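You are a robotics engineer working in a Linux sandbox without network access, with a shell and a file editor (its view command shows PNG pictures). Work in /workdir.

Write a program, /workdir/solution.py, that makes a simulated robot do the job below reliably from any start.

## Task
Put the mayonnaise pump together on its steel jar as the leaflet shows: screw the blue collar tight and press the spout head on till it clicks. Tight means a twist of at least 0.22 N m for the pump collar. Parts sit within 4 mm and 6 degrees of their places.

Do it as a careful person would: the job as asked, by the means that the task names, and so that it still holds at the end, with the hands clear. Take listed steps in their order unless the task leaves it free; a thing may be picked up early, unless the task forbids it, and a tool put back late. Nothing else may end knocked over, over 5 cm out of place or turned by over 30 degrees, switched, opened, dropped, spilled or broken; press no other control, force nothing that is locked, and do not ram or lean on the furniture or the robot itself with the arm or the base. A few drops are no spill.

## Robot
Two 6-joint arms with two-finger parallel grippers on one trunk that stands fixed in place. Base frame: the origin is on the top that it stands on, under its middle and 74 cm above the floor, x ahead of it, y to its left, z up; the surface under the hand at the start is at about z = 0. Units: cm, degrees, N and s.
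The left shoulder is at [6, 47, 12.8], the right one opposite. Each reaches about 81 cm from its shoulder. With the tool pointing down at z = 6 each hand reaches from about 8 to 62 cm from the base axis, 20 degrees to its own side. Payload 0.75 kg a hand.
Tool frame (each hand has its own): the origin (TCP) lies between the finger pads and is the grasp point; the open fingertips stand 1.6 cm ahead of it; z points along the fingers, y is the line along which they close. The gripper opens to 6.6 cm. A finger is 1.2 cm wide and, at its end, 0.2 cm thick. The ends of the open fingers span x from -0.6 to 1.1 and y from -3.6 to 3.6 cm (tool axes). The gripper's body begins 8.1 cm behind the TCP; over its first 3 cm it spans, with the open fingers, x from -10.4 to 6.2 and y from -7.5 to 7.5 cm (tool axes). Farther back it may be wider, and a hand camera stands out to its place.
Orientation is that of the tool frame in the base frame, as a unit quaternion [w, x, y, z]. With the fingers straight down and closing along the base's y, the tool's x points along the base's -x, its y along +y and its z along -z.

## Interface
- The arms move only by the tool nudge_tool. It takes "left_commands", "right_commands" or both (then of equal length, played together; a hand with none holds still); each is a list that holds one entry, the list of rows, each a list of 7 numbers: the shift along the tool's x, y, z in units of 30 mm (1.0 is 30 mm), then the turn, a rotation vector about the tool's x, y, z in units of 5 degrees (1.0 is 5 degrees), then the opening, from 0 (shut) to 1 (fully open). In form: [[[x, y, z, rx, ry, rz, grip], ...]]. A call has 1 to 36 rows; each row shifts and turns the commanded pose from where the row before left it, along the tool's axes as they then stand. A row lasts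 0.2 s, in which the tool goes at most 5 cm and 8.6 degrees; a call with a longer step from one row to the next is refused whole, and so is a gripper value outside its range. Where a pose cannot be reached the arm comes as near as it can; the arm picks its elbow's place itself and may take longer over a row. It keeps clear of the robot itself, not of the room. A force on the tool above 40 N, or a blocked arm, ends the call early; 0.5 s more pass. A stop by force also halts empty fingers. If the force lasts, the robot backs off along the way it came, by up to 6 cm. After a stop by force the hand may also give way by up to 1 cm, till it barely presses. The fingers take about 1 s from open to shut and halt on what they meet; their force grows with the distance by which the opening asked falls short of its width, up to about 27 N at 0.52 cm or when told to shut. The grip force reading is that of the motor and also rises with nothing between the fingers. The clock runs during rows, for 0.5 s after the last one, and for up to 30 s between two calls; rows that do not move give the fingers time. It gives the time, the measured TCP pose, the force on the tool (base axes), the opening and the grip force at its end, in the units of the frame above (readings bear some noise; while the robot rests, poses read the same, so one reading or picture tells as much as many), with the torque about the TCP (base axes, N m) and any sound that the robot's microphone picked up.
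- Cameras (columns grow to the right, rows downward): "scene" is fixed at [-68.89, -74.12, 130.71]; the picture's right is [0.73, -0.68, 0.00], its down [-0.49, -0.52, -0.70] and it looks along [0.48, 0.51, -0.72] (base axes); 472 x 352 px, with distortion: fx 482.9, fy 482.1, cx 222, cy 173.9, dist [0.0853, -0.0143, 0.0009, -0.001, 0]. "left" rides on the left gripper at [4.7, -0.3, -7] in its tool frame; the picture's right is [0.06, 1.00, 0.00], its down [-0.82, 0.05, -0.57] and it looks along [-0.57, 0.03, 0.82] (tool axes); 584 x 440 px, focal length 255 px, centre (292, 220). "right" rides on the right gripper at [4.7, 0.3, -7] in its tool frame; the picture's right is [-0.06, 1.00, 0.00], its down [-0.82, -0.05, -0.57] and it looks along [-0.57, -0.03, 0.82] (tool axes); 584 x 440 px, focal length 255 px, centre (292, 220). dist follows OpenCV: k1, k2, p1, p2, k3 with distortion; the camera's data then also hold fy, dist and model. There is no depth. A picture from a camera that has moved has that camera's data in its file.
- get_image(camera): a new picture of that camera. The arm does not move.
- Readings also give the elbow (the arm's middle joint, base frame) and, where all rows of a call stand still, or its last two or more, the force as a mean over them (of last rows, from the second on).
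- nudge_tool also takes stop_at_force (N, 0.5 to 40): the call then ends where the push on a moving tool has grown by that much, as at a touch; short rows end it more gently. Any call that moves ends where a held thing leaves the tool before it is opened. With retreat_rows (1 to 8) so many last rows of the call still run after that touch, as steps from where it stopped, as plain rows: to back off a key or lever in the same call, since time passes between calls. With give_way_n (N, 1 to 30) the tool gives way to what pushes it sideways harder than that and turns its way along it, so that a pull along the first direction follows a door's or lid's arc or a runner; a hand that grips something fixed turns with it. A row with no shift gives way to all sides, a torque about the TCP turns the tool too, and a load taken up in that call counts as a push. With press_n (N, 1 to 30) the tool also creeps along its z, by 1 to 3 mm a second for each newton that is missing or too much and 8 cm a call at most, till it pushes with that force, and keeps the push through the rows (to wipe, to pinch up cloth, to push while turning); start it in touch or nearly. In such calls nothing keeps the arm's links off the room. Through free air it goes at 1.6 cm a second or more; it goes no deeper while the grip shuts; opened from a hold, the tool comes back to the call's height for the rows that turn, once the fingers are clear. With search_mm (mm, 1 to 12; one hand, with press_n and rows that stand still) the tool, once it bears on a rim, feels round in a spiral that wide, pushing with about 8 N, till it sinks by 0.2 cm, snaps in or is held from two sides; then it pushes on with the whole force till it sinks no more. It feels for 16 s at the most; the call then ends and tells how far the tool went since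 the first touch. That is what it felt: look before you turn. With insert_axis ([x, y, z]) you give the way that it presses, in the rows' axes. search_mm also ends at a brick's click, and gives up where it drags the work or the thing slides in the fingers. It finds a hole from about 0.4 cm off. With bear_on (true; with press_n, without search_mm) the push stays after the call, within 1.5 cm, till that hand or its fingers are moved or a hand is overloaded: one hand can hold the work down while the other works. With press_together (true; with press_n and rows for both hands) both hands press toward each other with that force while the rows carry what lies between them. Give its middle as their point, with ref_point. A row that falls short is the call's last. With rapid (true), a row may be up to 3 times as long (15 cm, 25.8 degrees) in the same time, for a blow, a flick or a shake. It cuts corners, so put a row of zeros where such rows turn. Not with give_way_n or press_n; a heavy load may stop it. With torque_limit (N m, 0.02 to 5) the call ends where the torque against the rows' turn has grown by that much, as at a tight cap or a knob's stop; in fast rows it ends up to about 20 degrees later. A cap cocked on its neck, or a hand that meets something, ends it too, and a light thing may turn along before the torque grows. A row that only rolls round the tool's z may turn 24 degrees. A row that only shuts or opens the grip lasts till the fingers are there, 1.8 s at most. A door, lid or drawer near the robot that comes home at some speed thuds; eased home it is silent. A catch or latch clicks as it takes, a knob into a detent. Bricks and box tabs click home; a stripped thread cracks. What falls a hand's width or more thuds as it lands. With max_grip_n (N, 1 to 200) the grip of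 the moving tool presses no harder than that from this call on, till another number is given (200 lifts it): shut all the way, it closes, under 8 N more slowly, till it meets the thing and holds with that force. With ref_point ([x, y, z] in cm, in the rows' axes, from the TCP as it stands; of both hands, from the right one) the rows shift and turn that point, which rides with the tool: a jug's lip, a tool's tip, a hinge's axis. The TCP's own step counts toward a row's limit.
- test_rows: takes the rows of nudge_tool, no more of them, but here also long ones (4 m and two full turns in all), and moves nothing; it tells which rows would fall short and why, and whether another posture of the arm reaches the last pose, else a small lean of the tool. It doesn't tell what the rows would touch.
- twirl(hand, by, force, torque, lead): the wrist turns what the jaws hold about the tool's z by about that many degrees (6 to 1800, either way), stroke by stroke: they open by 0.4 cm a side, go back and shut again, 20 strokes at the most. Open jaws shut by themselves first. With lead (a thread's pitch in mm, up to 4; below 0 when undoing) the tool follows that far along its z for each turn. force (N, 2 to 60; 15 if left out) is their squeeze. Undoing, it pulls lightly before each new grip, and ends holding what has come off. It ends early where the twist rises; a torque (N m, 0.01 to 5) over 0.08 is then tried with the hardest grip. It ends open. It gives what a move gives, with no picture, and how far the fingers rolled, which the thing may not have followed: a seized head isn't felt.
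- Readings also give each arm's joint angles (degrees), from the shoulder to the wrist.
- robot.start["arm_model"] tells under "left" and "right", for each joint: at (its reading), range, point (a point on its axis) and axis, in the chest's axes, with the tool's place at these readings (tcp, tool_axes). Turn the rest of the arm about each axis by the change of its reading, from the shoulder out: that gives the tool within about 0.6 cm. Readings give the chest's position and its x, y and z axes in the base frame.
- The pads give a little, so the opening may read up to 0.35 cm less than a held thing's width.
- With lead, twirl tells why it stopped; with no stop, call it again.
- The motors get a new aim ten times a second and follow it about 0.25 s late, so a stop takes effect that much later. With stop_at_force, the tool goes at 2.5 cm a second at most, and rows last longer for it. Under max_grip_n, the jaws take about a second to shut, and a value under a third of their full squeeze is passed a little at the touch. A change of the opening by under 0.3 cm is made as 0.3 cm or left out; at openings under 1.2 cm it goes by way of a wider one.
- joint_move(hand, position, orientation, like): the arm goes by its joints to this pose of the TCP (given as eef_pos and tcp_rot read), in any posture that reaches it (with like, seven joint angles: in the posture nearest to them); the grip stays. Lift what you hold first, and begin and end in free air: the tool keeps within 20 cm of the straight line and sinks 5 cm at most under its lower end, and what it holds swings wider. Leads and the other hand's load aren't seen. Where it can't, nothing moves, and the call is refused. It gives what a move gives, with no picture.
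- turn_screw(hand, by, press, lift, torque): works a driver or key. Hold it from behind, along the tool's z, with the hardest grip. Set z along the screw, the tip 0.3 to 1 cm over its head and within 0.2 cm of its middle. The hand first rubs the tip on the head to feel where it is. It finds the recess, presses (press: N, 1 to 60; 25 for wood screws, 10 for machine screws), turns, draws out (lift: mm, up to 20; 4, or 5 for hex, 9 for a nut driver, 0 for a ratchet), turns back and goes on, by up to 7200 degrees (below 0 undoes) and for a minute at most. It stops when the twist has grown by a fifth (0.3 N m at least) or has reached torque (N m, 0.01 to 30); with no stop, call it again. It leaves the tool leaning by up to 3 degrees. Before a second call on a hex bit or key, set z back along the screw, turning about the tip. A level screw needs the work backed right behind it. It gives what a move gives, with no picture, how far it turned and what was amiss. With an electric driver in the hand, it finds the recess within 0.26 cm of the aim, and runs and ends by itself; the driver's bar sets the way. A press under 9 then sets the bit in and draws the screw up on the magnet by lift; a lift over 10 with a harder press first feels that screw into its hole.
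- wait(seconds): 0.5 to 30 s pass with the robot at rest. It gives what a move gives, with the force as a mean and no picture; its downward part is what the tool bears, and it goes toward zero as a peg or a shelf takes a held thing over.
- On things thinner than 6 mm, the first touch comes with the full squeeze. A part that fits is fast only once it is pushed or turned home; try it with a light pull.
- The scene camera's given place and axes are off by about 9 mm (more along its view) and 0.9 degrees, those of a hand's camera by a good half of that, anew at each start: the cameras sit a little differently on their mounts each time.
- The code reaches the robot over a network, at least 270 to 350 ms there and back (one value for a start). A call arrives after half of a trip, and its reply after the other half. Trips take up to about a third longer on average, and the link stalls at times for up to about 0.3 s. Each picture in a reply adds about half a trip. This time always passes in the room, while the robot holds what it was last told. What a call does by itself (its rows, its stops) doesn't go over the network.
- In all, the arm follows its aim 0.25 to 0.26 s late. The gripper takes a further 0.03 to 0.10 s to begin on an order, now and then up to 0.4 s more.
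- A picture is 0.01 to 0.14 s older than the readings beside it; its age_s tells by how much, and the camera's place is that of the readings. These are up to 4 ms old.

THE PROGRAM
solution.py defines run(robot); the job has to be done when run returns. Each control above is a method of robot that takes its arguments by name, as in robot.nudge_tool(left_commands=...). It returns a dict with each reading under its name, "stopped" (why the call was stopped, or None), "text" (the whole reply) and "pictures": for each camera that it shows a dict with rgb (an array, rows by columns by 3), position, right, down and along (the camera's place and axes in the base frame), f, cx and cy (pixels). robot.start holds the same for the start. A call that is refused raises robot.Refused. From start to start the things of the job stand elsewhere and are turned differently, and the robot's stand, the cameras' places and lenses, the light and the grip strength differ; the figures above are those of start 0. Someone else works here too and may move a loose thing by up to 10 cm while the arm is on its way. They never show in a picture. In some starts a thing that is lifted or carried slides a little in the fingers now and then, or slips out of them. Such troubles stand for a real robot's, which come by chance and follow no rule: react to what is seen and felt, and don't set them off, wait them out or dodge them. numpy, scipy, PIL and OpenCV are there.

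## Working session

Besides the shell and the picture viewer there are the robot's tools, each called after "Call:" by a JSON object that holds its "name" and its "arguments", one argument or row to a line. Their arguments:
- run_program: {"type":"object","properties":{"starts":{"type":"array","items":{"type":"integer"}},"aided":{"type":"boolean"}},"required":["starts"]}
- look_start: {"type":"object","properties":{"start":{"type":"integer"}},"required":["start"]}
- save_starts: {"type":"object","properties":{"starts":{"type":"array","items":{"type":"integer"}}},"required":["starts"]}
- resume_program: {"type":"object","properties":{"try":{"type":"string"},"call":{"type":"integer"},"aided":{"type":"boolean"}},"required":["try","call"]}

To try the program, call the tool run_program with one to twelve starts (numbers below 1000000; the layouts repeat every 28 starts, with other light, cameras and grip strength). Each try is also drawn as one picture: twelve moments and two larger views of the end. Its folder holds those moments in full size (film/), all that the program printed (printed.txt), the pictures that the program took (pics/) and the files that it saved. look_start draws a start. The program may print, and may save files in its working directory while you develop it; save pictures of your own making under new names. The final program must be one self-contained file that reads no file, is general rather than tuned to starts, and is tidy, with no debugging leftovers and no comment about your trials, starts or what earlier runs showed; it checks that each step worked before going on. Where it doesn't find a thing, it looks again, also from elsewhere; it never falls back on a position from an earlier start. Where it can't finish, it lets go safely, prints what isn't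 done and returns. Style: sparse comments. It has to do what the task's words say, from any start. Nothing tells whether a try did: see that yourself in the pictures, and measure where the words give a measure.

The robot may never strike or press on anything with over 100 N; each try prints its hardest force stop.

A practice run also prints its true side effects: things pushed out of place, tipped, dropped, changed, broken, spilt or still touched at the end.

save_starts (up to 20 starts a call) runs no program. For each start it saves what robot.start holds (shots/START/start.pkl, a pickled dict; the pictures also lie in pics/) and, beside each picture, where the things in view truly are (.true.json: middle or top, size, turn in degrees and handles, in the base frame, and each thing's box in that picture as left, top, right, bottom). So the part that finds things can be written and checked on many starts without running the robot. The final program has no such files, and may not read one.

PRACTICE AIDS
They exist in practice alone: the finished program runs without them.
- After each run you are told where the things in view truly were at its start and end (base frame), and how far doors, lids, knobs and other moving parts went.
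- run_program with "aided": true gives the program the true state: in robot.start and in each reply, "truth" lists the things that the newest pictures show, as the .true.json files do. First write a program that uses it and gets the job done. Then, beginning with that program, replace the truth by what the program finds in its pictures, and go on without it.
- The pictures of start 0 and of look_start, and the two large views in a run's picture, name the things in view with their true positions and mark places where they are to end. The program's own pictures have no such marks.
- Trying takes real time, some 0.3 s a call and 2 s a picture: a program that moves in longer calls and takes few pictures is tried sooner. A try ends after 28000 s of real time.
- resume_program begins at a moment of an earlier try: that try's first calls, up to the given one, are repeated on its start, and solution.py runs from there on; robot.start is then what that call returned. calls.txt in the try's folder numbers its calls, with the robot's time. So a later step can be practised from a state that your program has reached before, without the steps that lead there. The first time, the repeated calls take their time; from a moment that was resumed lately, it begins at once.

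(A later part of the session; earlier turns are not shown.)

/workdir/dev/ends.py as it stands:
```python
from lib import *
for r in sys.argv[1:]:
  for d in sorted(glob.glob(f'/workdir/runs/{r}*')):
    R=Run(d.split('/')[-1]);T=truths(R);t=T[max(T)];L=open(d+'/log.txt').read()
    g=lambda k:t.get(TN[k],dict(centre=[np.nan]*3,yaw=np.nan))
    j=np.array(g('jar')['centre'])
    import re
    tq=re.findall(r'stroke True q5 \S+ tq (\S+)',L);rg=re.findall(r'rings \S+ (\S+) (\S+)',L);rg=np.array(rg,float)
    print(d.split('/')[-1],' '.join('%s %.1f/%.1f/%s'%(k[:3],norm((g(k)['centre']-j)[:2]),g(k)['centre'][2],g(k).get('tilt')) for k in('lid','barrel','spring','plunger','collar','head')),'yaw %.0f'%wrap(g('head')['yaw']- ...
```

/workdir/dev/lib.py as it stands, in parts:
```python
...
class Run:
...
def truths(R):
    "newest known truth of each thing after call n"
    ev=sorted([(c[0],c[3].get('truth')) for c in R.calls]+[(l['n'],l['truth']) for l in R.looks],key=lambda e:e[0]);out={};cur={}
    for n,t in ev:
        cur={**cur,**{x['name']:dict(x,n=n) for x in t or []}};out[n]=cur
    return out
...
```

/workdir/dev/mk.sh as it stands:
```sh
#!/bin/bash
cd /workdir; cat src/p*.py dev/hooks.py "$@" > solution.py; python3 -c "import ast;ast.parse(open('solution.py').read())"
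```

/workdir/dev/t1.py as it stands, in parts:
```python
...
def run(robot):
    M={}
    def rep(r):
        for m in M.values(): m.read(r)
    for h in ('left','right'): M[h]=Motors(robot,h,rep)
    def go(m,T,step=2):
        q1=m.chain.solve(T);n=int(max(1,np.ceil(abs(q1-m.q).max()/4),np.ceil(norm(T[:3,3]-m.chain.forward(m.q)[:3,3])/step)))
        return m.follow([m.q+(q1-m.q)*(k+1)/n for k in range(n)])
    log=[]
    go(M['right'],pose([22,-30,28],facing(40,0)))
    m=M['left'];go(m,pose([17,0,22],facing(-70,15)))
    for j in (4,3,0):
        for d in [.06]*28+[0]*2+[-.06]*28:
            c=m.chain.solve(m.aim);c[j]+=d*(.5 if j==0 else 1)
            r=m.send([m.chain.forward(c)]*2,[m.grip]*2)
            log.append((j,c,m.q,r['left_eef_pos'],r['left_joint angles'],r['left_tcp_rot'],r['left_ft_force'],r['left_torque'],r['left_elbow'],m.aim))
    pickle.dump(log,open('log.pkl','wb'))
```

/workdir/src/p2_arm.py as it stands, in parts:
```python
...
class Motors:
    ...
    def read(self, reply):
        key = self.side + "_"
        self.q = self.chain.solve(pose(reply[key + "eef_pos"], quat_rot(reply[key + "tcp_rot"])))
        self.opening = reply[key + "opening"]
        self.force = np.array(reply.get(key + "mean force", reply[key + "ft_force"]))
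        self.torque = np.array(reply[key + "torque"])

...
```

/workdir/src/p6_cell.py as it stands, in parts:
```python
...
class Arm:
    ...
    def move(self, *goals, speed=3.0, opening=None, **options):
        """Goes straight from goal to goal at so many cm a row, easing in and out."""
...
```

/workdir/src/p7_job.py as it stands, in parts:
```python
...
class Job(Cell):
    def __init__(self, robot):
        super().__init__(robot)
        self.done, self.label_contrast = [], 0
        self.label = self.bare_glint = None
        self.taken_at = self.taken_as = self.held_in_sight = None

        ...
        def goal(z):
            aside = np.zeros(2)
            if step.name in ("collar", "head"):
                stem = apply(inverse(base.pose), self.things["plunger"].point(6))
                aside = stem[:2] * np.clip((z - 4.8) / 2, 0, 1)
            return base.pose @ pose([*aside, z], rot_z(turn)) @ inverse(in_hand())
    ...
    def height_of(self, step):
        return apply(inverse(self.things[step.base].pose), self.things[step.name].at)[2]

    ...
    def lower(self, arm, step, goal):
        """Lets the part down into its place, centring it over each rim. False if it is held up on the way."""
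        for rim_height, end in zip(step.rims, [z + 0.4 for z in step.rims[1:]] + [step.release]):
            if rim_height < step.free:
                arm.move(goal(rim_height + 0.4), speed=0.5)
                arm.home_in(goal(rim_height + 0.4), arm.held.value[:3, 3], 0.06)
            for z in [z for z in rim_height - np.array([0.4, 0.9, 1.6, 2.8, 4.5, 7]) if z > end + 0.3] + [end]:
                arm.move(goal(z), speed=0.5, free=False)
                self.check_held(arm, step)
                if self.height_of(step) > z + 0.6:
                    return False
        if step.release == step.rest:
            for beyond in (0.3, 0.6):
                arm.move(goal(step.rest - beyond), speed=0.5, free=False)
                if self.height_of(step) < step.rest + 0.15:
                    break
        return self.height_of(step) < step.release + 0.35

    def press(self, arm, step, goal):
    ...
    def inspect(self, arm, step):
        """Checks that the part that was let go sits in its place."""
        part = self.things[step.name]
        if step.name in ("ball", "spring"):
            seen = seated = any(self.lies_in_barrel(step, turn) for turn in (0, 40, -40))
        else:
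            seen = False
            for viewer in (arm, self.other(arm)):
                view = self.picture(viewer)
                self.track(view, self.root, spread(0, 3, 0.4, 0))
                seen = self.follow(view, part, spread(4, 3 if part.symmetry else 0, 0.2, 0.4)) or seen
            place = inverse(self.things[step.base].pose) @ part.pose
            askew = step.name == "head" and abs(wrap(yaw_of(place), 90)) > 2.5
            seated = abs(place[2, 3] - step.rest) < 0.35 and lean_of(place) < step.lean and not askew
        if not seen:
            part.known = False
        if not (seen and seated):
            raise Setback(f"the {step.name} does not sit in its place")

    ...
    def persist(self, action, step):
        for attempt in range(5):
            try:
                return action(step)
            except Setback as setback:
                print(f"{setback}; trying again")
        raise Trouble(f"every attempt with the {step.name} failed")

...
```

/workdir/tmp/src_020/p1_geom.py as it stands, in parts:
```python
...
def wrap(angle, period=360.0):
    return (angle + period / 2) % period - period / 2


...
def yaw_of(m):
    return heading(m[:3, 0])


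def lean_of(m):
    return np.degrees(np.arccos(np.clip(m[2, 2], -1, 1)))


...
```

Call:
{"name": "run_program", "arguments": {
  "starts": [62,49,70,71,72,73,74,75,76,77,78,79],
  "aided": true
}}

```text
start 62: the program ran to its end; ended at 816 s after 383 calls; force stops 0; side effects: none; picture: runs/026_start62/film.png
truly, at the start (base frame, cm): pump jar middle [16.9, -2.1, 5.2], turned -93.0 degrees; pump lid middle [18.9, 28.8, 2.5], turned -87.0 degrees; pump barrel middle [20.1, -23.1, 6.5], turned -87.0 degrees; valve ball middle [13.4, -17.4, 2.4], turned -87.0 degrees; pump spring middle [19.9, -17.1, 3.3], turned -87.0 degrees; pump plunger middle [13.6, -23.4, 3.8], turned -87.0 degrees; pump collar middle [8.9, 28.2, 1.9], turned -87.0 degrees; spout head middle [16.1, 18.1, 1.9], turned -87.0 degrees; mayonnaise pump leaflet middle [42.1, -1.9, 13.3], turned -101.0 degrees; draining stand middle [17.0, -20.2, 2.7], turned -87.0 degrees; draining board middle [16.1, 25.1, 0.4], turned -87.0 degrees
truly, at the end (base frame, cm): pump jar middle [17.0, -2.2, 5.2], turned -94.0 degrees; pump lid middle [17.0, -2.2, 11.2], turned -94.0 degrees; pump plunger middle [17.0, -2.3, 15.3], turned -83.0 degrees; pump collar middle [17.0, -2.2, 13.0], turned -96.0 degrees; spout head middle [13.7, -2.1, 18.1], turned -93.0 degrees; draining board middle [16.1, 25.1, 0.4], turned -87.0 degrees; draining stand middle [17.0, -20.3, 2.7], turned -87.0 degrees; mayonnaise pump leaflet middle [42.1, -1.9, 13.3], turned -101.0 degrees

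start 49: the program ran to its end; ended at 822 s after 392 calls; force stops 0; side effects: none; picture: runs/026_start49/film.png
truly, at the start (base frame, cm): pump jar middle [13.9, -8.0, 5.2], turned -115.0 degrees; pump lid middle [14.0, 24.5, 2.5], turned -87.0 degrees; pump barrel middle [14.1, -28.0, 6.5], turned -90.0 degrees; pump spring middle [14.1, -22.0, 3.3], turned -90.0 degrees; pump plunger middle [7.6, -28.1, 3.8], turned -90.0 degrees; pump collar middle [4.0, 24.0, 1.9], turned -87.0 degrees; spout head middle [11.2, 13.9, 1.9], turned -87.0 degrees; draining stand middle [11.1, -25.0, 2.7], turned -90.0 degrees; mayonnaise pump leaflet middle [39.6, -4.2, 13.3], turned -100.0 degrees; green t-shirt middle [34.2, -72.8, 4.4], its own corners (two of the hem, then the upper outer ends) [[24.7, -73.7, 0.5], [35.2, -70.8, 0.2], [26.1, -85.7, 1.2], [27.2, -66.8, 0.1]], the middle of its top edge [45.3, -76.0, 0.5], 12% lying open
truly, at the end (base frame, cm): pump jar middle [13.9, -7.9, 5.2], turned -115.0 degrees; pump lid middle [13.8, -7.9, 11.2], turned -116.0 degrees; pump plunger middle [13.9, -7.9, 15.3], turned -63.0 degrees; pump collar middle [13.8, -7.9, 13.0], turned -81.0 degrees; spout head middle [10.8, -6.5, 18.1], turned -116.0 degrees; draining stand middle [11.0, -25.1, 2.7], turned -90.0 degrees; draining board middle [11.2, 20.9, 0.4], turned -87.0 degrees; mayonnaise pump leaflet middle [39.6, -4.2, 13.3], turned -100.0 degrees
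truly, parts that move: brown delivery carton left bottom flap turns from 90 (shut) to 0 (open) degrees: 0 at the start, 0 to 0 on the way, 0 at the end; brown delivery carton front bottom flap turns from 90 (shut) to 0 (open) degrees: 0 at the start, 0 to 0 on the way, 0 at the end

start 70: the program ran to its end; ended at 785 s after 378 calls; force stops 0; side effects: none; picture: runs/026_start70/film.png
truly, at the start (base frame, cm): pump jar middle [13.6, 2.6, 5.2], turned -54.0 degrees; pump lid middle [14.6, 27.2, 2.5], turned -99.0 degrees; pump barrel middle [15.0, -23.0, 6.5], turned -90.0 degrees; valve ball middle [8.5, -17.0, 2.4], turned -90.0 degrees; pump spring middle [15.0, -17.0, 3.3], turned -90.0 degrees; pump plunger middle [8.5, -23.0, 3.8], turned -90.0 degrees; pump collar middle [4.7, 28.8, 1.9], turned -99.0 degrees; spout head middle [9.7, 17.4, 1.9], turned -99.0 degrees; mayonnaise pump leaflet middle [40.7, 7.8, 13.3], turned -100.0 degrees; draining stand middle [12.0, -20.0, 2.7], turned -90.0 degrees; draining board middle [11.1, 24.2, 0.4], turned -99.0 degrees
truly, at the end (base frame, cm): pump jar middle [13.6, 2.6, 5.2], turned -55.0 degrees; pump lid middle [13.7, 2.6, 11.2], turned -146.0 degrees; pump collar middle [13.7, 2.6, 13.0], turned -104.0 degrees; spout head middle [10.8, 0.6, 18.0], turned -56.0 degrees; draining stand middle [12.0, -20.0, 2.7], turned -90.0 degrees; draining board middle [11.1, 24.2, 0.4], turned -99.0 degrees; mayonnaise pump leaflet middle [40.7, 7.8, 13.3], turned -100.0 degrees

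start 71: the program ran to its end; ended at 781 s after 357 calls; force stops 0; side effects: none; picture: runs/026_start71/film.png
truly, at the start (base frame, cm): pump jar middle [17.9, 3.1, 5.2], turned -75.0 degrees; pump lid middle [19.7, 28.4, 2.5], turned -86.0 degrees; pump barrel middle [18.3, -23.1, 6.5], turned -78.0 degrees; valve ball middle [10.7, -18.5, 2.4], turned -78.0 degrees; pump spring middle [17.1, -17.2, 3.3], turned -78.0 degrees; pump plunger middle [12.0, -24.4, 3.8], turned -78.0 degrees; pump collar middle [9.7, 27.7, 1.9], turned -86.0 degrees; spout head middle [17.1, 17.7, 1.9], turned -86.0 degrees; mayonnaise pump leaflet middle [45.5, -5.2, 13.3], turned -89.0 degrees; draining stand middle [14.8, -20.8, 2.7], turned -78.0 degrees; draining board middle [16.9, 24.7, 0.4], turned -86.0 degrees
truly, at the end (base frame, cm): pump jar middle [18.0, 3.1, 5.2], turned -76.0 degrees; pump lid middle [18.0, 3.1, 11.2], turned -77.0 degrees; pump plunger middle [17.9, 3.1, 15.3], turned -76.0 degrees; pump collar middle [18.0, 3.1, 13.0], turned -95.0 degrees; spout head middle [14.6, 2.3, 18.1], turned -77.0 degrees; draining board middle [16.9, 24.7, 0.4], turned -86.0 degrees; draining stand middle [14.7, -20.9, 2.7], turned -78.0 degrees; mayonnaise pump leaflet middle [45.5, -5.2, 13.3], turned -89.0 degrees
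the head is not where it was; trying again
[321] found head [18.58 27.16  0.8 ] yaw -80.9 lean 0.0

start 72: the program ran to its end; ended at 833 s after 383 calls; force stops 0; side effects: none; picture: runs/026_start72/film.png
truly, at the start (base frame, cm): pump jar middle [18.6, 3.8, 5.2], turned -54.0 degrees; pump lid middle [20.0, 29.1, 2.5], turned -84.0 degrees; pump barrel middle [20.0, -23.0, 6.5], turned -90.0 degrees; valve ball middle [13.5, -17.0, 2.4], turned -90.0 degrees; pump spring middle [20.0, -17.0, 3.3], turned -90.0 degrees; pump plunger middle [13.5, -23.0, 3.8], turned -90.0 degrees; pump collar middle [10.0, 28.0, 1.9], turned -84.0 degrees; spout head middle [17.7, 18.3, 1.9], turned -84.0 degrees; mayonnaise pump leaflet middle [43.1, 2.7, 13.3], turned -94.0 degrees; draining stand middle [17.0, -20.0, 2.7], turned -90.0 degrees; draining board middle [17.3, 25.3, 0.4], turned -84.0 degrees
truly, at the end (base frame, cm): pump jar middle [18.7, 3.8, 5.2], turned -55.0 degrees; pump lid middle [18.7, 3.7, 11.2], turned -145.0 degrees; pump plunger middle [18.8, 3.7, 15.3], turned -104.0 degrees; pump collar middle [18.7, 3.7, 13.0], turned -92.0 degrees; spout head middle [16.0, 1.8, 18.1], turned -55.0 degrees; draining board middle [17.3, 25.3, 0.4], turned -84.0 degrees; draining stand middle [16.9, -19.9, 2.7], turned -89.0 degrees; mayonnaise pump leaflet middle [43.1, 2.7, 13.3], turned -94.0 degrees
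the head is not where it was; trying again
[338] found head [26.11 21.52  0.8 ] yaw -86.2 lean 0.0

start 73: the program ran to its end; ended at 795 s after 388 calls; force stops 0; side effects: none; picture: runs/026_start73/film.png
truly, at the start (base frame, cm): pump jar middle [13.0, -0.4, 5.2], turned -90.0 degrees; pump lid middle [13.9, 24.4, 2.5], turned -84.0 degrees; pump barrel middle [15.0, -28.0, 6.5], turned -90.0 degrees; valve ball middle [8.5, -22.0, 2.4], turned -90.0 degrees; pump spring middle [15.0, -22.0, 3.3], turned -90.0 degrees; pump plunger middle [8.5, -28.0, 3.8], turned -90.0 degrees; pump collar middle [4.0, 23.4, 1.9], turned -84.0 degrees; spout head middle [11.6, 13.6, 1.9], turned -84.0 degrees; green t-shirt middle [34.2, -72.8, 4.4], its own corners (two of the hem, then the upper outer ends) [[24.7, -73.7, 0.5], [35.2, -70.8, 0.2], [26.1, -85.7, 1.2], [27.2, -66.8, 0.1]], the middle of its top edge [45.3, -76.0, 0.5], 12% lying open; draining stand middle [12.0, -25.0, 2.7], turned -90.0 degrees
truly, at the end (base frame, cm): pump jar middle [13.0, -0.3, 5.2], turned -91.0 degrees; pump lid middle [12.9, -0.5, 11.2], turned -91.0 degrees; pump plunger middle [12.9, -0.5, 15.3], turned -61.0 degrees; pump collar middle [12.9, -0.5, 13.0], turned -78.0 degrees; spout head middle [9.5, -0.4, 18.1], turned -92.0 degrees; draining stand middle [12.0, -25.1, 2.7], turned -90.0 degrees; draining board middle [11.3, 20.6, 0.4], turned -84.0 degrees; mayonnaise pump leaflet middle [41.2, -0.6, 13.3], turned -96.0 degrees

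start 74: the program ran to its end; ended at 757 s after 362 calls; force stops 0; side effects: none; picture: runs/026_start74/film.png
truly, at the start (base frame, cm): pump jar middle [16.1, 0.7, 5.2], turned -81.0 degrees; pump lid middle [17.0, 27.8, 2.5], turned -86.0 degrees; pump barrel middle [20.0, -23.0, 6.5], turned -90.0 degrees; valve ball middle [13.5, -17.0, 2.4], turned -90.0 degrees; pump spring middle [20.0, -17.0, 3.3], turned -90.0 degrees; pump plunger middle [13.5, -23.0, 3.8], turned -90.0 degrees; pump collar middle [7.0, 27.1, 1.9], turned -86.0 degrees; spout head middle [14.4, 17.1, 1.9], turned -86.0 degrees; mayonnaise pump leaflet middle [39.6, -1.6, 13.3], turned -81.0 degrees; draining stand middle [17.0, -20.0, 2.7], turned -90.0 degrees; draining board middle [14.3, 24.1, 0.4], turned -86.0 degrees
truly, at the end (base frame, cm): pump jar middle [16.0, 0.7, 5.2], turned -81.0 degrees; pump lid middle [16.0, 0.8, 11.2], turned -82.0 degrees; pump plunger middle [15.8, 0.7, 15.3], turned -77.0 degrees; pump collar middle [16.0, 0.8, 13.0], turned -78.0 degrees; spout head middle [12.4, 0.1, 17.9], turned -81.0 degrees; draining board middle [14.3, 24.1, 0.4], turned -86.0 degrees; draining stand middle [17.0, -20.0, 2.7], turned -90.0 degrees; mayonnaise pump leaflet middle [39.6, -1.6, 13.3], turned -81.0 degrees

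start 75: the program ran to its end; ended at 787 s after 380 calls; force stops 0; side effects: none; picture: runs/026_start75/film.png
truly, at the start (base frame, cm): pump jar middle [13.6, -1.3, 5.2], turned -80.0 degrees; pump lid middle [13.8, 23.3, 2.5], turned -93.0 degrees; pump barrel middle [15.0, -28.0, 6.5], turned -90.0 degrees; valve ball middle [8.5, -22.0, 2.4], turned -90.0 degrees; pump spring middle [15.0, -22.0, 3.3], turned -90.0 degrees; pump plunger middle [8.5, -28.0, 3.8], turned -90.0 degrees; pump collar middle [3.8, 23.8, 1.9], turned -93.0 degrees; spout head middle [9.9, 13.0, 1.9], turned -93.0 degrees; mayonnaise pump leaflet middle [39.9, -2.4, 13.3], turned -109.0 degrees; draining board middle [10.6, 19.9, 0.4], turned -93.0 degrees; draining stand middle [12.0, -25.0, 2.7], turned -90.0 degrees; green t-shirt middle [34.2, -72.8, 4.4], its own corners (two of the hem, then the upper outer ends) [[24.7, -73.7, 0.5], [35.2, -70.8, 0.2], [26.1, -85.7, 1.2], [27.2, -66.8, 0.1]], the middle of its top edge [45.3, -76.0, 0.5], 12% lying open
truly, at the end (base frame, cm): pump jar middle [13.6, -1.3, 5.2], turned -80.0 degrees; pump lid middle [13.6, -1.3, 11.2], turned -81.0 degrees; pump plunger middle [13.7, -1.3, 15.3], turned -61.0 degrees; pump collar middle [13.6, -1.3, 13.0], turned -84.0 degrees; spout head middle [10.3, -1.8, 18.1], turned -82.0 degrees; draining stand middle [11.9, -25.0, 2.7], turned -90.0 degrees; draining board middle [10.6, 19.9, 0.4], turned -93.0 degrees; mayonnaise pump leaflet middle [39.9, -2.4, 13.3], turned -109.0 degrees

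start 76: the program ran to its end; ended at 792 s after 377 calls; force stops 0; side effects: none; picture: runs/026_start76/film.png
truly, at the start (base frame, cm): pump jar middle [12.6, -5.6, 5.2], turned -105.0 degrees; pump lid middle [14.7, 24.5, 2.5], turned -90.0 degrees; pump barrel middle [15.0, -28.0, 6.5], turned -90.0 degrees; pump spring middle [15.0, -22.0, 3.3], turned -90.0 degrees; pump plunger middle [8.5, -28.0, 3.8], turned -90.0 degrees; pump collar middle [4.7, 24.5, 1.9], turned -90.0 degrees; spout head middle [11.4, 14.0, 1.9], turned -90.0 degrees; draining stand middle [12.0, -25.0, 2.7], turned -90.0 degrees; green t-shirt middle [34.2, -72.8, 4.4], its own corners (two of the hem, then the upper outer ends) [[24.7, -73.7, 0.5], [35.2, -70.8, 0.2], [26.1, -85.7, 1.2], [27.2, -66.8, 0.1]], the middle of its top edge [45.3, -76.0, 0.5], 12% lying open
truly, at the end (base frame, cm): pump jar middle [12.6, -5.7, 5.2], turned -106.0 degrees; pump lid middle [12.5, -5.8, 11.2], turned -106.0 degrees; pump plunger middle [12.5, -5.8, 15.3], turned -61.0 degrees; pump collar middle [12.5, -5.8, 13.0], turned -101.0 degrees; spout head middle [9.3, -4.9, 18.1], turned -105.0 degrees; draining stand middle [12.2, -25.2, 2.7], turned -90.0 degrees; draining board middle [11.7, 21.0, 0.4], turned -90.0 degrees; mayonnaise pump leaflet middle [36.1, -2.2, 13.3], turned -89.0 degrees

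start 77: the program ran to its end; ended at 803 s after 369 calls; force stops 0; side effects: none; picture: runs/026_start77/film.png
truly, at the start (base frame, cm): pump jar middle [13.9, -8.0, 5.2], turned -115.0 degrees; pump lid middle [14.0, 24.5, 2.5], turned -87.0 degrees; pump barrel middle [14.1, -28.0, 6.5], turned -90.0 degrees; valve ball middle [7.6, -22.1, 2.4], turned -90.0 degrees; pump spring middle [14.1, -22.0, 3.3], turned -90.0 degrees; pump plunger middle [7.6, -28.1, 3.8], turned -90.0 degrees; pump collar middle [4.0, 24.0, 1.9], turned -87.0 degrees; spout head middle [11.2, 13.9, 1.9], turned -87.0 degrees; draining stand middle [11.1, -25.0, 2.7], turned -90.0 degrees; mayonnaise pump leaflet middle [39.6, -4.2, 13.3], turned -100.0 degrees; green t-shirt middle [34.2, -72.8, 4.4], its own corners (two of the hem, then the upper outer ends) [[24.7, -73.7, 0.5], [35.2, -70.8, 0.2], [26.1, -85.7, 1.2], [27.2, -66.8, 0.1]], the middle of its top edge [45.3, -76.0, 0.5], 12% lying open
truly, at the end (base frame, cm): pump jar middle [13.9, -7.8, 5.2], turned -116.0 degrees; pump lid middle [13.9, -7.8, 11.2], turned -114.0 degrees; pump plunger middle [13.9, -7.8, 15.3], turned -64.0 degrees; pump collar middle [13.9, -7.8, 13.0], turned -79.0 degrees; spout head middle [10.8, -6.4, 18.1], turned -114.0 degrees; draining stand middle [11.0, -25.1, 2.7], turned -90.0 degrees; draining board middle [11.2, 20.9, 0.4], turned -87.0 degrees; mayonnaise pump leaflet middle [39.6, -4.2, 13.3], turned -100.0 degrees

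start 78: the program ran to its end; ended at 739 s after 347 calls; force stops 0; side effects: none; picture: runs/026_start78/film.png
truly, at the start (base frame, cm): pump jar middle [18.8, 5.2, 5.2], turned -96.0 degrees; pump lid middle [18.7, 30.1, 2.5], turned -77.0 degrees; pump barrel middle [18.7, -23.0, 6.5], turned -89.0 degrees; valve ball middle [12.2, -17.1, 2.4], turned -89.0 degrees; pump spring middle [18.7, -17.0, 3.3], turned -89.0 degrees; pump plunger middle [12.2, -23.1, 3.8], turned -89.0 degrees; pump collar middle [9.0, 27.9, 1.9], turned -77.0 degrees; spout head middle [17.8, 19.1, 1.9], turned -77.0 degrees; mayonnaise pump leaflet middle [45.3, -5.8, 13.3], turned -97.0 degrees; draining stand middle [15.7, -20.0, 2.7], turned -89.0 degrees; draining board middle [16.6, 26.0, 0.4], turned -77.0 degrees
truly, at the end (base frame, cm): pump jar middle [18.8, 5.2, 5.2], turned -97.0 degrees; pump lid middle [18.8, 5.2, 11.2], turned -98.0 degrees; pump plunger middle [18.9, 5.2, 15.3], turned -99.0 degrees; pump collar middle [18.8, 5.2, 13.0], turned -84.0 degrees; spout head middle [15.6, 5.6, 18.2], turned -98.0 degrees; draining board middle [16.6, 26.0, 0.4], turned -77.0 degrees; draining stand middle [15.7, -20.1, 2.7], turned -89.0 degrees; mayonnaise pump leaflet middle [45.3, -5.8, 13.3], turned -97.0 degrees

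start 79: the program ran to its end; ended at 789 s after 381 calls; force stops 0; side effects: none; picture: runs/026_start79/film.png
truly, at the start (base frame, cm): pump jar middle [16.4, 5.4, 5.2], turned -96.0 degrees; pump lid middle [19.7, 27.3, 2.5], turned -91.0 degrees; pump barrel middle [20.0, -23.0, 6.5], turned -90.0 degrees; valve ball middle [13.5, -17.0, 2.4], turned -90.0 degrees; pump spring middle [20.0, -17.0, 3.3], turned -90.0 degrees; pump plunger middle [13.5, -23.0, 3.8], turned -90.0 degrees; pump collar middle [9.7, 27.4, 1.9], turned -91.0 degrees; spout head middle [16.2, 16.8, 1.9], turned -91.0 degrees; mayonnaise pump leaflet middle [42.3, 4.7, 13.3], turned -92.0 degrees; draining stand middle [17.0, -20.0, 2.7], turned -90.0 degrees; draining board middle [16.7, 23.8, 0.4], turned -91.0 degrees
truly, at the end (base frame, cm): pump jar middle [16.5, 5.3, 5.2], turned -98.0 degrees; pump lid middle [16.5, 5.3, 11.2], turned -98.0 degrees; pump plunger middle [16.4, 5.3, 15.3], turned -83.0 degrees; pump collar middle [16.5, 5.3, 13.0], turned -102.0 degrees; spout head middle [13.1, 5.7, 18.2], turned -97.0 degrees; draining board middle [16.7, 23.8, 0.4], turned -91.0 degrees; draining stand middle [17.1, -20.0, 2.7], turned -90.0 degrees; mayonnaise pump leaflet middle [42.3, 4.7, 13.3], turned -92.0 degrees
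[107] lowered barrel False [ 0.06 -0.03 -5.86] lean 0.5 yaw 24.1 F [-2.  -2.8 -1.8]
```

```bash
cd /workdir/dev; python3 ends.py 026; sed -n '/== head 0/,$p' ../runs/026_start74/log.txt | cut -c1-160; grep -h "lowered barrel" ../runs/02[4-6]*/log.txt | awk '{print $4,$5,$6,$7,$8}' | tr '\n' ';' | cut -c1-1200
```

```text
026_start49 lid 0.1/11.2/0 bar 0.0/8.1/0 spr 0.1/9.8/0 plu 0.0/15.3/0 col 0.1/13.0/0 hea 3.4/18.1/1 yaw -1 tq ['0.52'] ball 1.5 spr 2.9 2
026_start62 lid 0.0/11.2/0 bar 0.0/8.1/0 spr 0.1/9.8/0 plu 0.1/15.3/0 col 0.0/13.0/0 hea 3.3/18.1/2 yaw 1 tq ['0.48'] ball 1.9 spr 3.2 2
026_start70 lid 0.1/11.2/0 bar 0.1/8.1/0 spr 0.2/9.8/1 plu 0.1/15.3/1 col 0.1/13.0/0 hea 3.4/18.0/2 yaw -1 tq ['0.64'] ball 2.6 spr 3.8 2
026_start71 lid 0.0/11.2/0 bar 0.0/8.1/0 spr 0.1/9.8/0 plu 0.1/15.3/0 col 0.0/13.0/0 hea 3.5/18.1/1 yaw -1 tq ['0.54'] ball 3.3 spr 3.6 2
026_start72 lid 0.1/11.2/0 bar 0.1/8.1/0 spr 0.3/9.8/0 plu 0.1/15.3/0 col 0.1/13.0/0 hea 3.4/18.1/1 yaw 0 tq ['0.49'] ball 2.6 spr 2.6 2
026_start73 lid 0.2/11.2/0 bar 0.2/8.1/0 spr 0.4/9.8/0 plu 0.2/15.3/0 col 0.2/13.0/0 hea 3.5/18.1/3 yaw -1 tq ['0.49'] ball 1.8 spr 4.4 2
026_start74 lid 0.1/11.2/0 bar 0.1/8.1/0 spr 0.1/9.8/0 plu 0.2/15.3/4 col 0.1/13.0/0 hea 3.6/17.9/4 yaw 0 tq ['0.48'] ball 2.0 spr 3.5 2
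026_start75 lid 0.0/11.2/0 bar 0.1/8.1/0 spr 0.1/9.8/0 plu 0.1/15.3/0 col 0.0/13.0/0 hea 3.3/18.1/1 yaw -2 tq ['0.58'] ball 1.8 spr 3.5 2
026_start76 lid 0.1/11.2/0 bar 0.2/8.1/0 spr 0.2/9.8/0 plu 0.1/15.3/0 col 0.1/13.0/0 hea 3.4/18.1/1 yaw 1 tq ['0.48'] ball 2.0 spr 3.4 2
026_start77 lid 0.0/11.2/0 bar 0.1/8.1/0 spr 0.2/9.8/0 plu 0.0/15.3/0 col 0.0/13.0/0 hea 3.4/18.1/2 yaw 2 tq ['0.50'] ball 1.5 spr 2.3 2
026_start78 lid 0.0/11.2/0 bar 0.1/8.1/0 spr 0.2/9.8/0 plu 0.1/15.3/0 col 0.0/13.0/0 hea 3.2/18.2/1 yaw -1 tq ['0.53'] ball 2.9 spr 3.3 2
026_start79 lid 0.0/11.2/0 bar 0.1/8.1/0 spr 0.1/9.8/0 plu 0.1/15.3/0 col 0.0/13.0/0 hea 3.4/18.2/1 yaw 1 tq ['0.66'] ball 3.4 spr 2.9 2
[324] == head 0 t=687
[324] grasp left az -27 tilt 0 head [17.47 17.1   0.8 ] yaw -86.6 lean 0.0
[326] look left left hand 0.95/95 board 1.00/54 stand 0.00/0 head 0.88/119 head 0.88/121 head 1.00/44
[329] look left left hand 0.93/93 board 1.00/40 stand 0.00/0 head 0.83/109 head 0.80/105 head 1.00/38
[335] look left board 1.00/34 stand 0.00/0 head 0.77/74 head 0.80/77 head 1.00/37
[337] look left board 1.00/42 stand 0.00/0 head 0.84/79 head 0.83/79 head 0.97/37
[340] look left stand 0.64/38 board 0.98/57 lid 1.00/50 plunger 1.00/15 collar 0.88/37 head 0.79/74 head 0.74/73 head 0.89/34
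[341] look right right hand 0.61/61 stand 0.00/0 lid 1.00/34 plunger 0.90/38 collar 1.00/70 head 0.93/70
[343] look left stand 0.69/38 board 0.98/57 lid 1.00/52 plunger 0.00/0 collar 0.81/30 head 0.77/72 head 0.77/72 head 0.87/34 head 0.87/34
[344] look right right hand 0.60/60 stand 0.00/0 lid 1.00/35 plunger 0.88/22 collar 1.00/70 head 0.77/58 head 0.84/62
[347] lined [0.03 0.03 8.93] lean 0.4 yaw -0.1 in hand [0.19 0.03 0.88] [ 0.1  -0.01 -1.  ]
[353] SOUND snap
[353] lowered head True [-0.05 -0.05  7.54] lean 0.1 yaw -0.1 F [-0.7  1.9  9.8]
[358] look left left hand 0.91/91 stand 0.68/39 board 0.98/59 lid 1.00/78 head 0.49/68 head 0.87/120 head 0.83/38 head 0.83/38
[359] look right right hand 0.61/61 stand 0.00/0 lid 1.00/35 head 0.88/119
[359] inspected head [-0.25 -0.16  7.68] lean 4.0 yaw 0.5
[361] == end t=757
True [ 0.11 -0.02 -6.1;True [ 0.1 0.06 -6.26];True [ 0.13 0.17 -6.18];True [ 0.07 -0.09 -6.25];True [ 0.08 0.04 -6.12];True [-0.02 0.15 -6.04] lean;True [-0.01 -0.04 -6.25] lean;True [ 0.09 -0.12 -6.16];True [ 0. -0.06 -6.1;True [ 0.08 -0.02 -6.4;True [ 0.11 0.1 -6.29];True [-0.01 -0.08 -6.1 ];True [-0.03 -0.04 -6.13] lean;True [ 0.14 0.08 -6.19];True [-0.19 0.03 -6.35] lean;True [ 0.03 -0.02 -6.13];True [ 0.12 -0.07 -6.26];True [ 0.02 -0.08 -6.31];True [-0.07 0.16 -6.18] lean;True [-0.13 -0.07 -6.31] lean;True [ 0.03 0.03 -6.14];True [ 0.05 -0.04 -6.11];True [ 0.12 -0.01 -6.19];True [ 0.04 0.01 -6.23];True [ 0.08 0.1 -6.27];True [ 0.14 0.04 -6.2;True [-0.05 -0.07 -6.18] lean;True [ 0.02 0.05 -6.18];True [ 0.06 0.18 -6.02];True [ 0.17 0.04 -6.12];True [-0.02 -0.13 -6.2 ];True [-0.11 -0.09 -6.1 ];True [ 0.1 0.09 -6.22];True [ 0.01 -0.1 -6.28];True [ 0.07 0.1 -6.16];False [ 0.06 -0.03 -5.86];True [ 0.04 -0.13 -6.32];
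```

View /workdir/runs/026_start74/film.png

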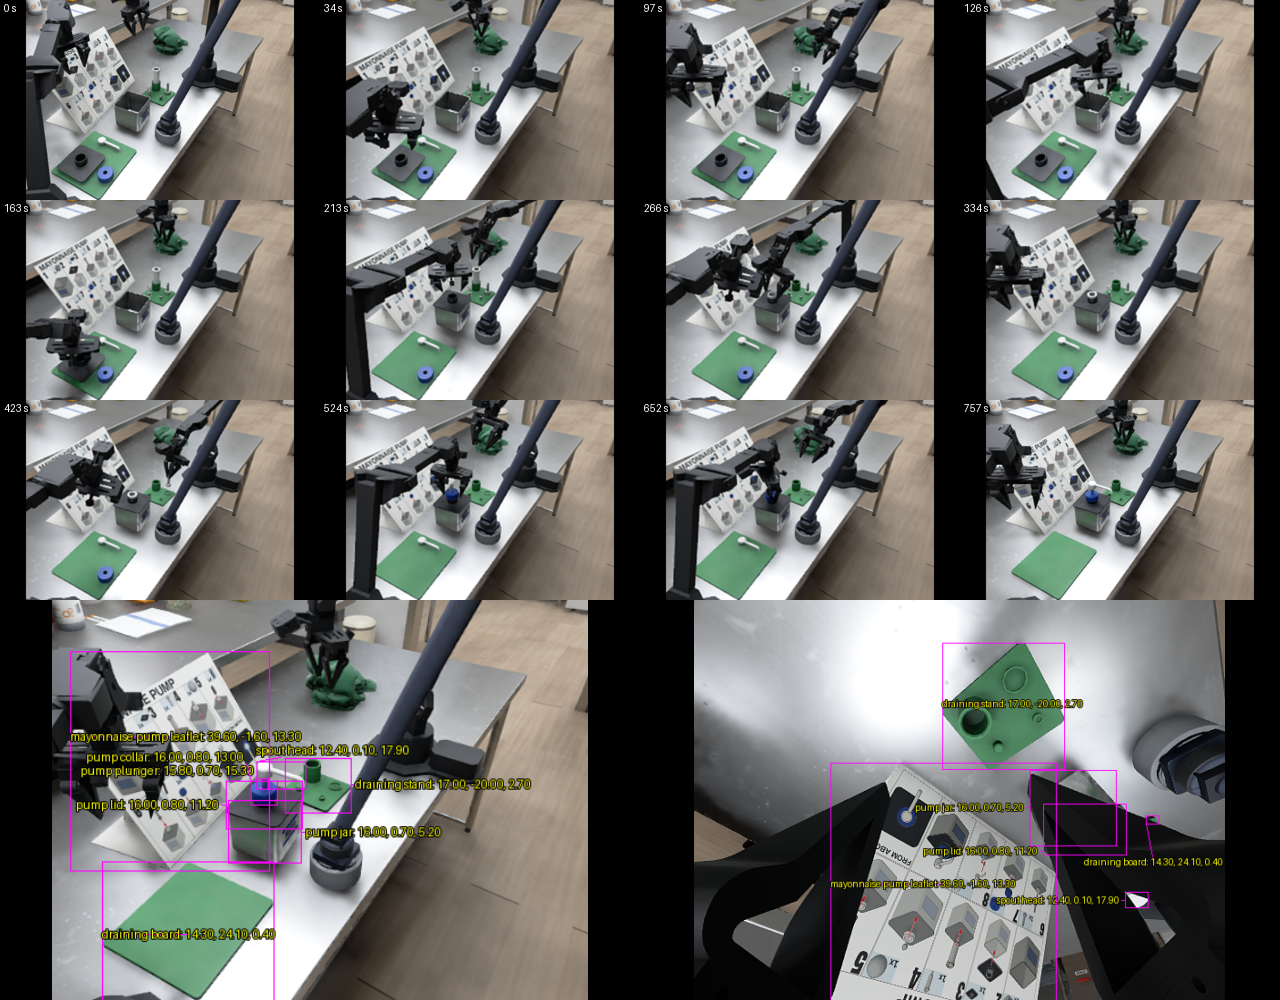

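```bash
cd /workdir/dev; python3 - <<'E'
from lib import *
for name in ('026_start74','026_start73'):
    R=Run(name);T=truths(R)
    n1=[int(l[1:l.index(']')]) for l in open(R.dir+'/log.txt') if 'lowered head' in l][-1]
    for c in R.calls:
        if n1-3<=c[0]<=n1+7:
            r=c[3];t=T[c[0]];h=t['spout head'];p=t['pump plunger'];print(c[0],np.array(r['left_eef_pos']),np.array(r['left_ft_force']),r['left_opening'],h['centre'],h.get('tilt'),h['yaw'],p['centre'],p['tilt'],t['pump collar']['centre'])
E
for d in ../runs/02[4-6]*; do grep "inspected head" $d/log.txt | tail -1 | grep -o "lean [0-9.]*"; done | awk '{printf $2" "}'
```

```text
350 [16.39  0.46 19.42] [-1.8  5.5  0.6] 2.85 [12.6, 0.3, 18.6] 2 -81.0 [16.0, 0.8, 15.3] 0 [16.0, 0.8, 13.0]
351 [16.4   0.44 19.38] [-1.8  7.2  4.2] 2.85 [12.6, 0.3, 18.6] 2 -81.0 [16.0, 0.8, 15.3] 0 [16.0, 0.8, 13.0]
352 [16.44  0.36 19.34] [ 0.3  0.3 10.4] 2.85 [12.7, 0.2, 18.5] 2 -81.0 [16.0, 0.8, 15.3] 1 [16.0, 0.8, 13.0]
353 [16.4   0.37 18.92] [-0.7  1.9  9.8] 2.85 [12.6, 0.3, 18.1] 1 -81.0 [16.0, 0.8, 15.3] 1 [16.0, 0.8, 13.0]
354 [16.4   0.28 18.95] [ 1.9 -7.7  3.4] 2.85 [12.6, 0.2, 18.1] 2 -81.0 [16.0, 0.7, 15.3] 1 [16.0, 0.8, 13.0]
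355 [16.4   0.29 18.96] [ 1.5 -6.2  1.7] 6.6 [12.4, 0.1, 17.9] 4 -81.0 [15.8, 0.7, 15.3] 4 [16.0, 0.8, 13.0]
356 [16.36  0.2  23.02] [-1.9  6.7 -4.6] 6.6 [12.4, 0.1, 17.9] 4 -81.0 [15.8, 0.7, 15.3] 4 [16.0, 0.8, 13.0]
357 [16.36  0.2  23.03] [-1.4  7.  -3.9] 6.6 [12.4, 0.1, 17.9] 4 -81.0 [15.8, 0.7, 15.3] 4 [16.0, 0.8, 13.0]
360 [16.37  0.18 23.05] [-1.7  5.3 -2. ] 6.6 [12.4, 0.1, 17.9] 4 -81.0 [15.8, 0.7, 15.3] 4 [16.0, 0.8, 13.0]
376 [12.3  -1.72 19.31] [0.4 2.7 2.3] 2.79 [9.7, -0.4, 18.7] 1 -93.0 [13.0, -0.4, 15.3] 2 [13.0, -0.3, 13.0]
377 [12.34 -1.79 19.22] [ 0.8 -8.7 10.7] 2.79 [9.7, -0.4, 18.6] 1 -92.0 [13.0, -0.5, 15.3] 3 [13.0, -0.3, 13.0]
378 [12.33 -1.78 19.14] [ 0.7 -1.4 11.2] 2.79 [9.8, -0.4, 18.5] 1 -93.0 [13.1, -0.5, 15.3] 3 [13.0, -0.3, 13.0]
379 [12.32 -1.71 18.74] [0.7 2.3 7.8] 2.79 [9.8, -0.4, 18.1] 1 -93.0 [13.1, -0.5, 15.3] 3 [13.0, -0.3, 13.0]
380 [12.34 -1.68 18.76] [-1.5  9.1 -4.1] 2.79 [9.8, -0.3, 18.2] 1 -93.0 [13.1, -0.4, 15.3] 2 [13.0, -0.3, 13.0]
381 [12.35 -1.67 18.78] [-1.2  3.2 -3. ] 6.6 [9.5, -0.4, 18.1] 3 -92.0 [12.9, -0.5, 15.3] 0 [12.9, -0.5, 13.0]
382 [12.32 -1.51 22.95] [-2.  16.  -8.3] 6.6 [9.5, -0.4, 18.1] 3 -92.0 [12.9, -0.5, 15.3] 0 [12.9, -0.5, 13.0]
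383 [12.32 -1.52 22.97] [-2.2 15.  -7.5] 6.6 [9.5, -0.4, 18.1] 3 -92.0 [12.9, -0.5, 15.3] 0 [12.9, -0.5, 13.0]
386 [12.33 -1.58 23.04] [-0.7 11.3 -4.9] 6.6 [9.5, -0.4, 18.1] 3 -92.0 [12.9, -0.5, 15.3] 0 [12.9, -0.5, 13.0]
0.1 0.4 0.5 0.5 0.2 0.6 0.4 0.2 0.4 0.4 0.0 0.3 0.5 0.2 0.5 0.4 0.3 0.1 0.5 0.2 0.4 0.9 0.4 0.9 0.6 0.3 0.9 4.0 0.5 0.2 0.5 0.3 0.2 
```

```bash
cd /workdir; python3 - <<'E'
def sub(f,a,b,n=1):
    s=open(f).read();assert s.count(a)>=1,(f,a);open(f,'w').write(s.replace(a,b) if n==0 else s.replace(a,b,n))
f='src/p7_job.py'
sub(f,'''        if step.release == step.rest:
            for beyond in (0.3, 0.6):
                arm.move(goal(step.rest - beyond), speed=0.5, free=False)
                if self.height_of(step) < step.rest + 0.15:
                    break
        return self.height_of(step) < step.release + 0.35
''','''        if step.release > step.rest:
            return True
        for beyond in (0.3, 0.6):
            arm.move(goal(step.rest - beyond), speed=0.5, free=False)
            if self.height_of(step) < step.rest + 0.15:
                break
        return self.height_of(step) < step.rest + 0.35
''')
sub(f,'''            askew = step.name == "head" and abs(wrap(yaw_of(place), 90)) > 2.5
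            seated = abs(place[2, 3] - step.rest) < 0.35 and lean_of(place) < step.lean and not askew
''','''            seated = abs(place[2, 3] - step.rest) < 0.35 and lean_of(place) < step.lean
            if step.name == "head":
                askew = max(lean_of(place), abs(wrap(yaw_of(place), 90)))
                seated = seated and askew < (2.5 if self.attempt < 3 else 5)
''')
sub(f,'''        for attempt in range(5):
            try:''','''        for self.attempt in range(6):
            try:''')
sub(f,"self.done, self.label_contrast = [], 0\n","self.done, self.attempt, self.label_contrast = [], 0, 0\n")
E
dev/mk.sh dev/full.py
```

```text
(no output)
```

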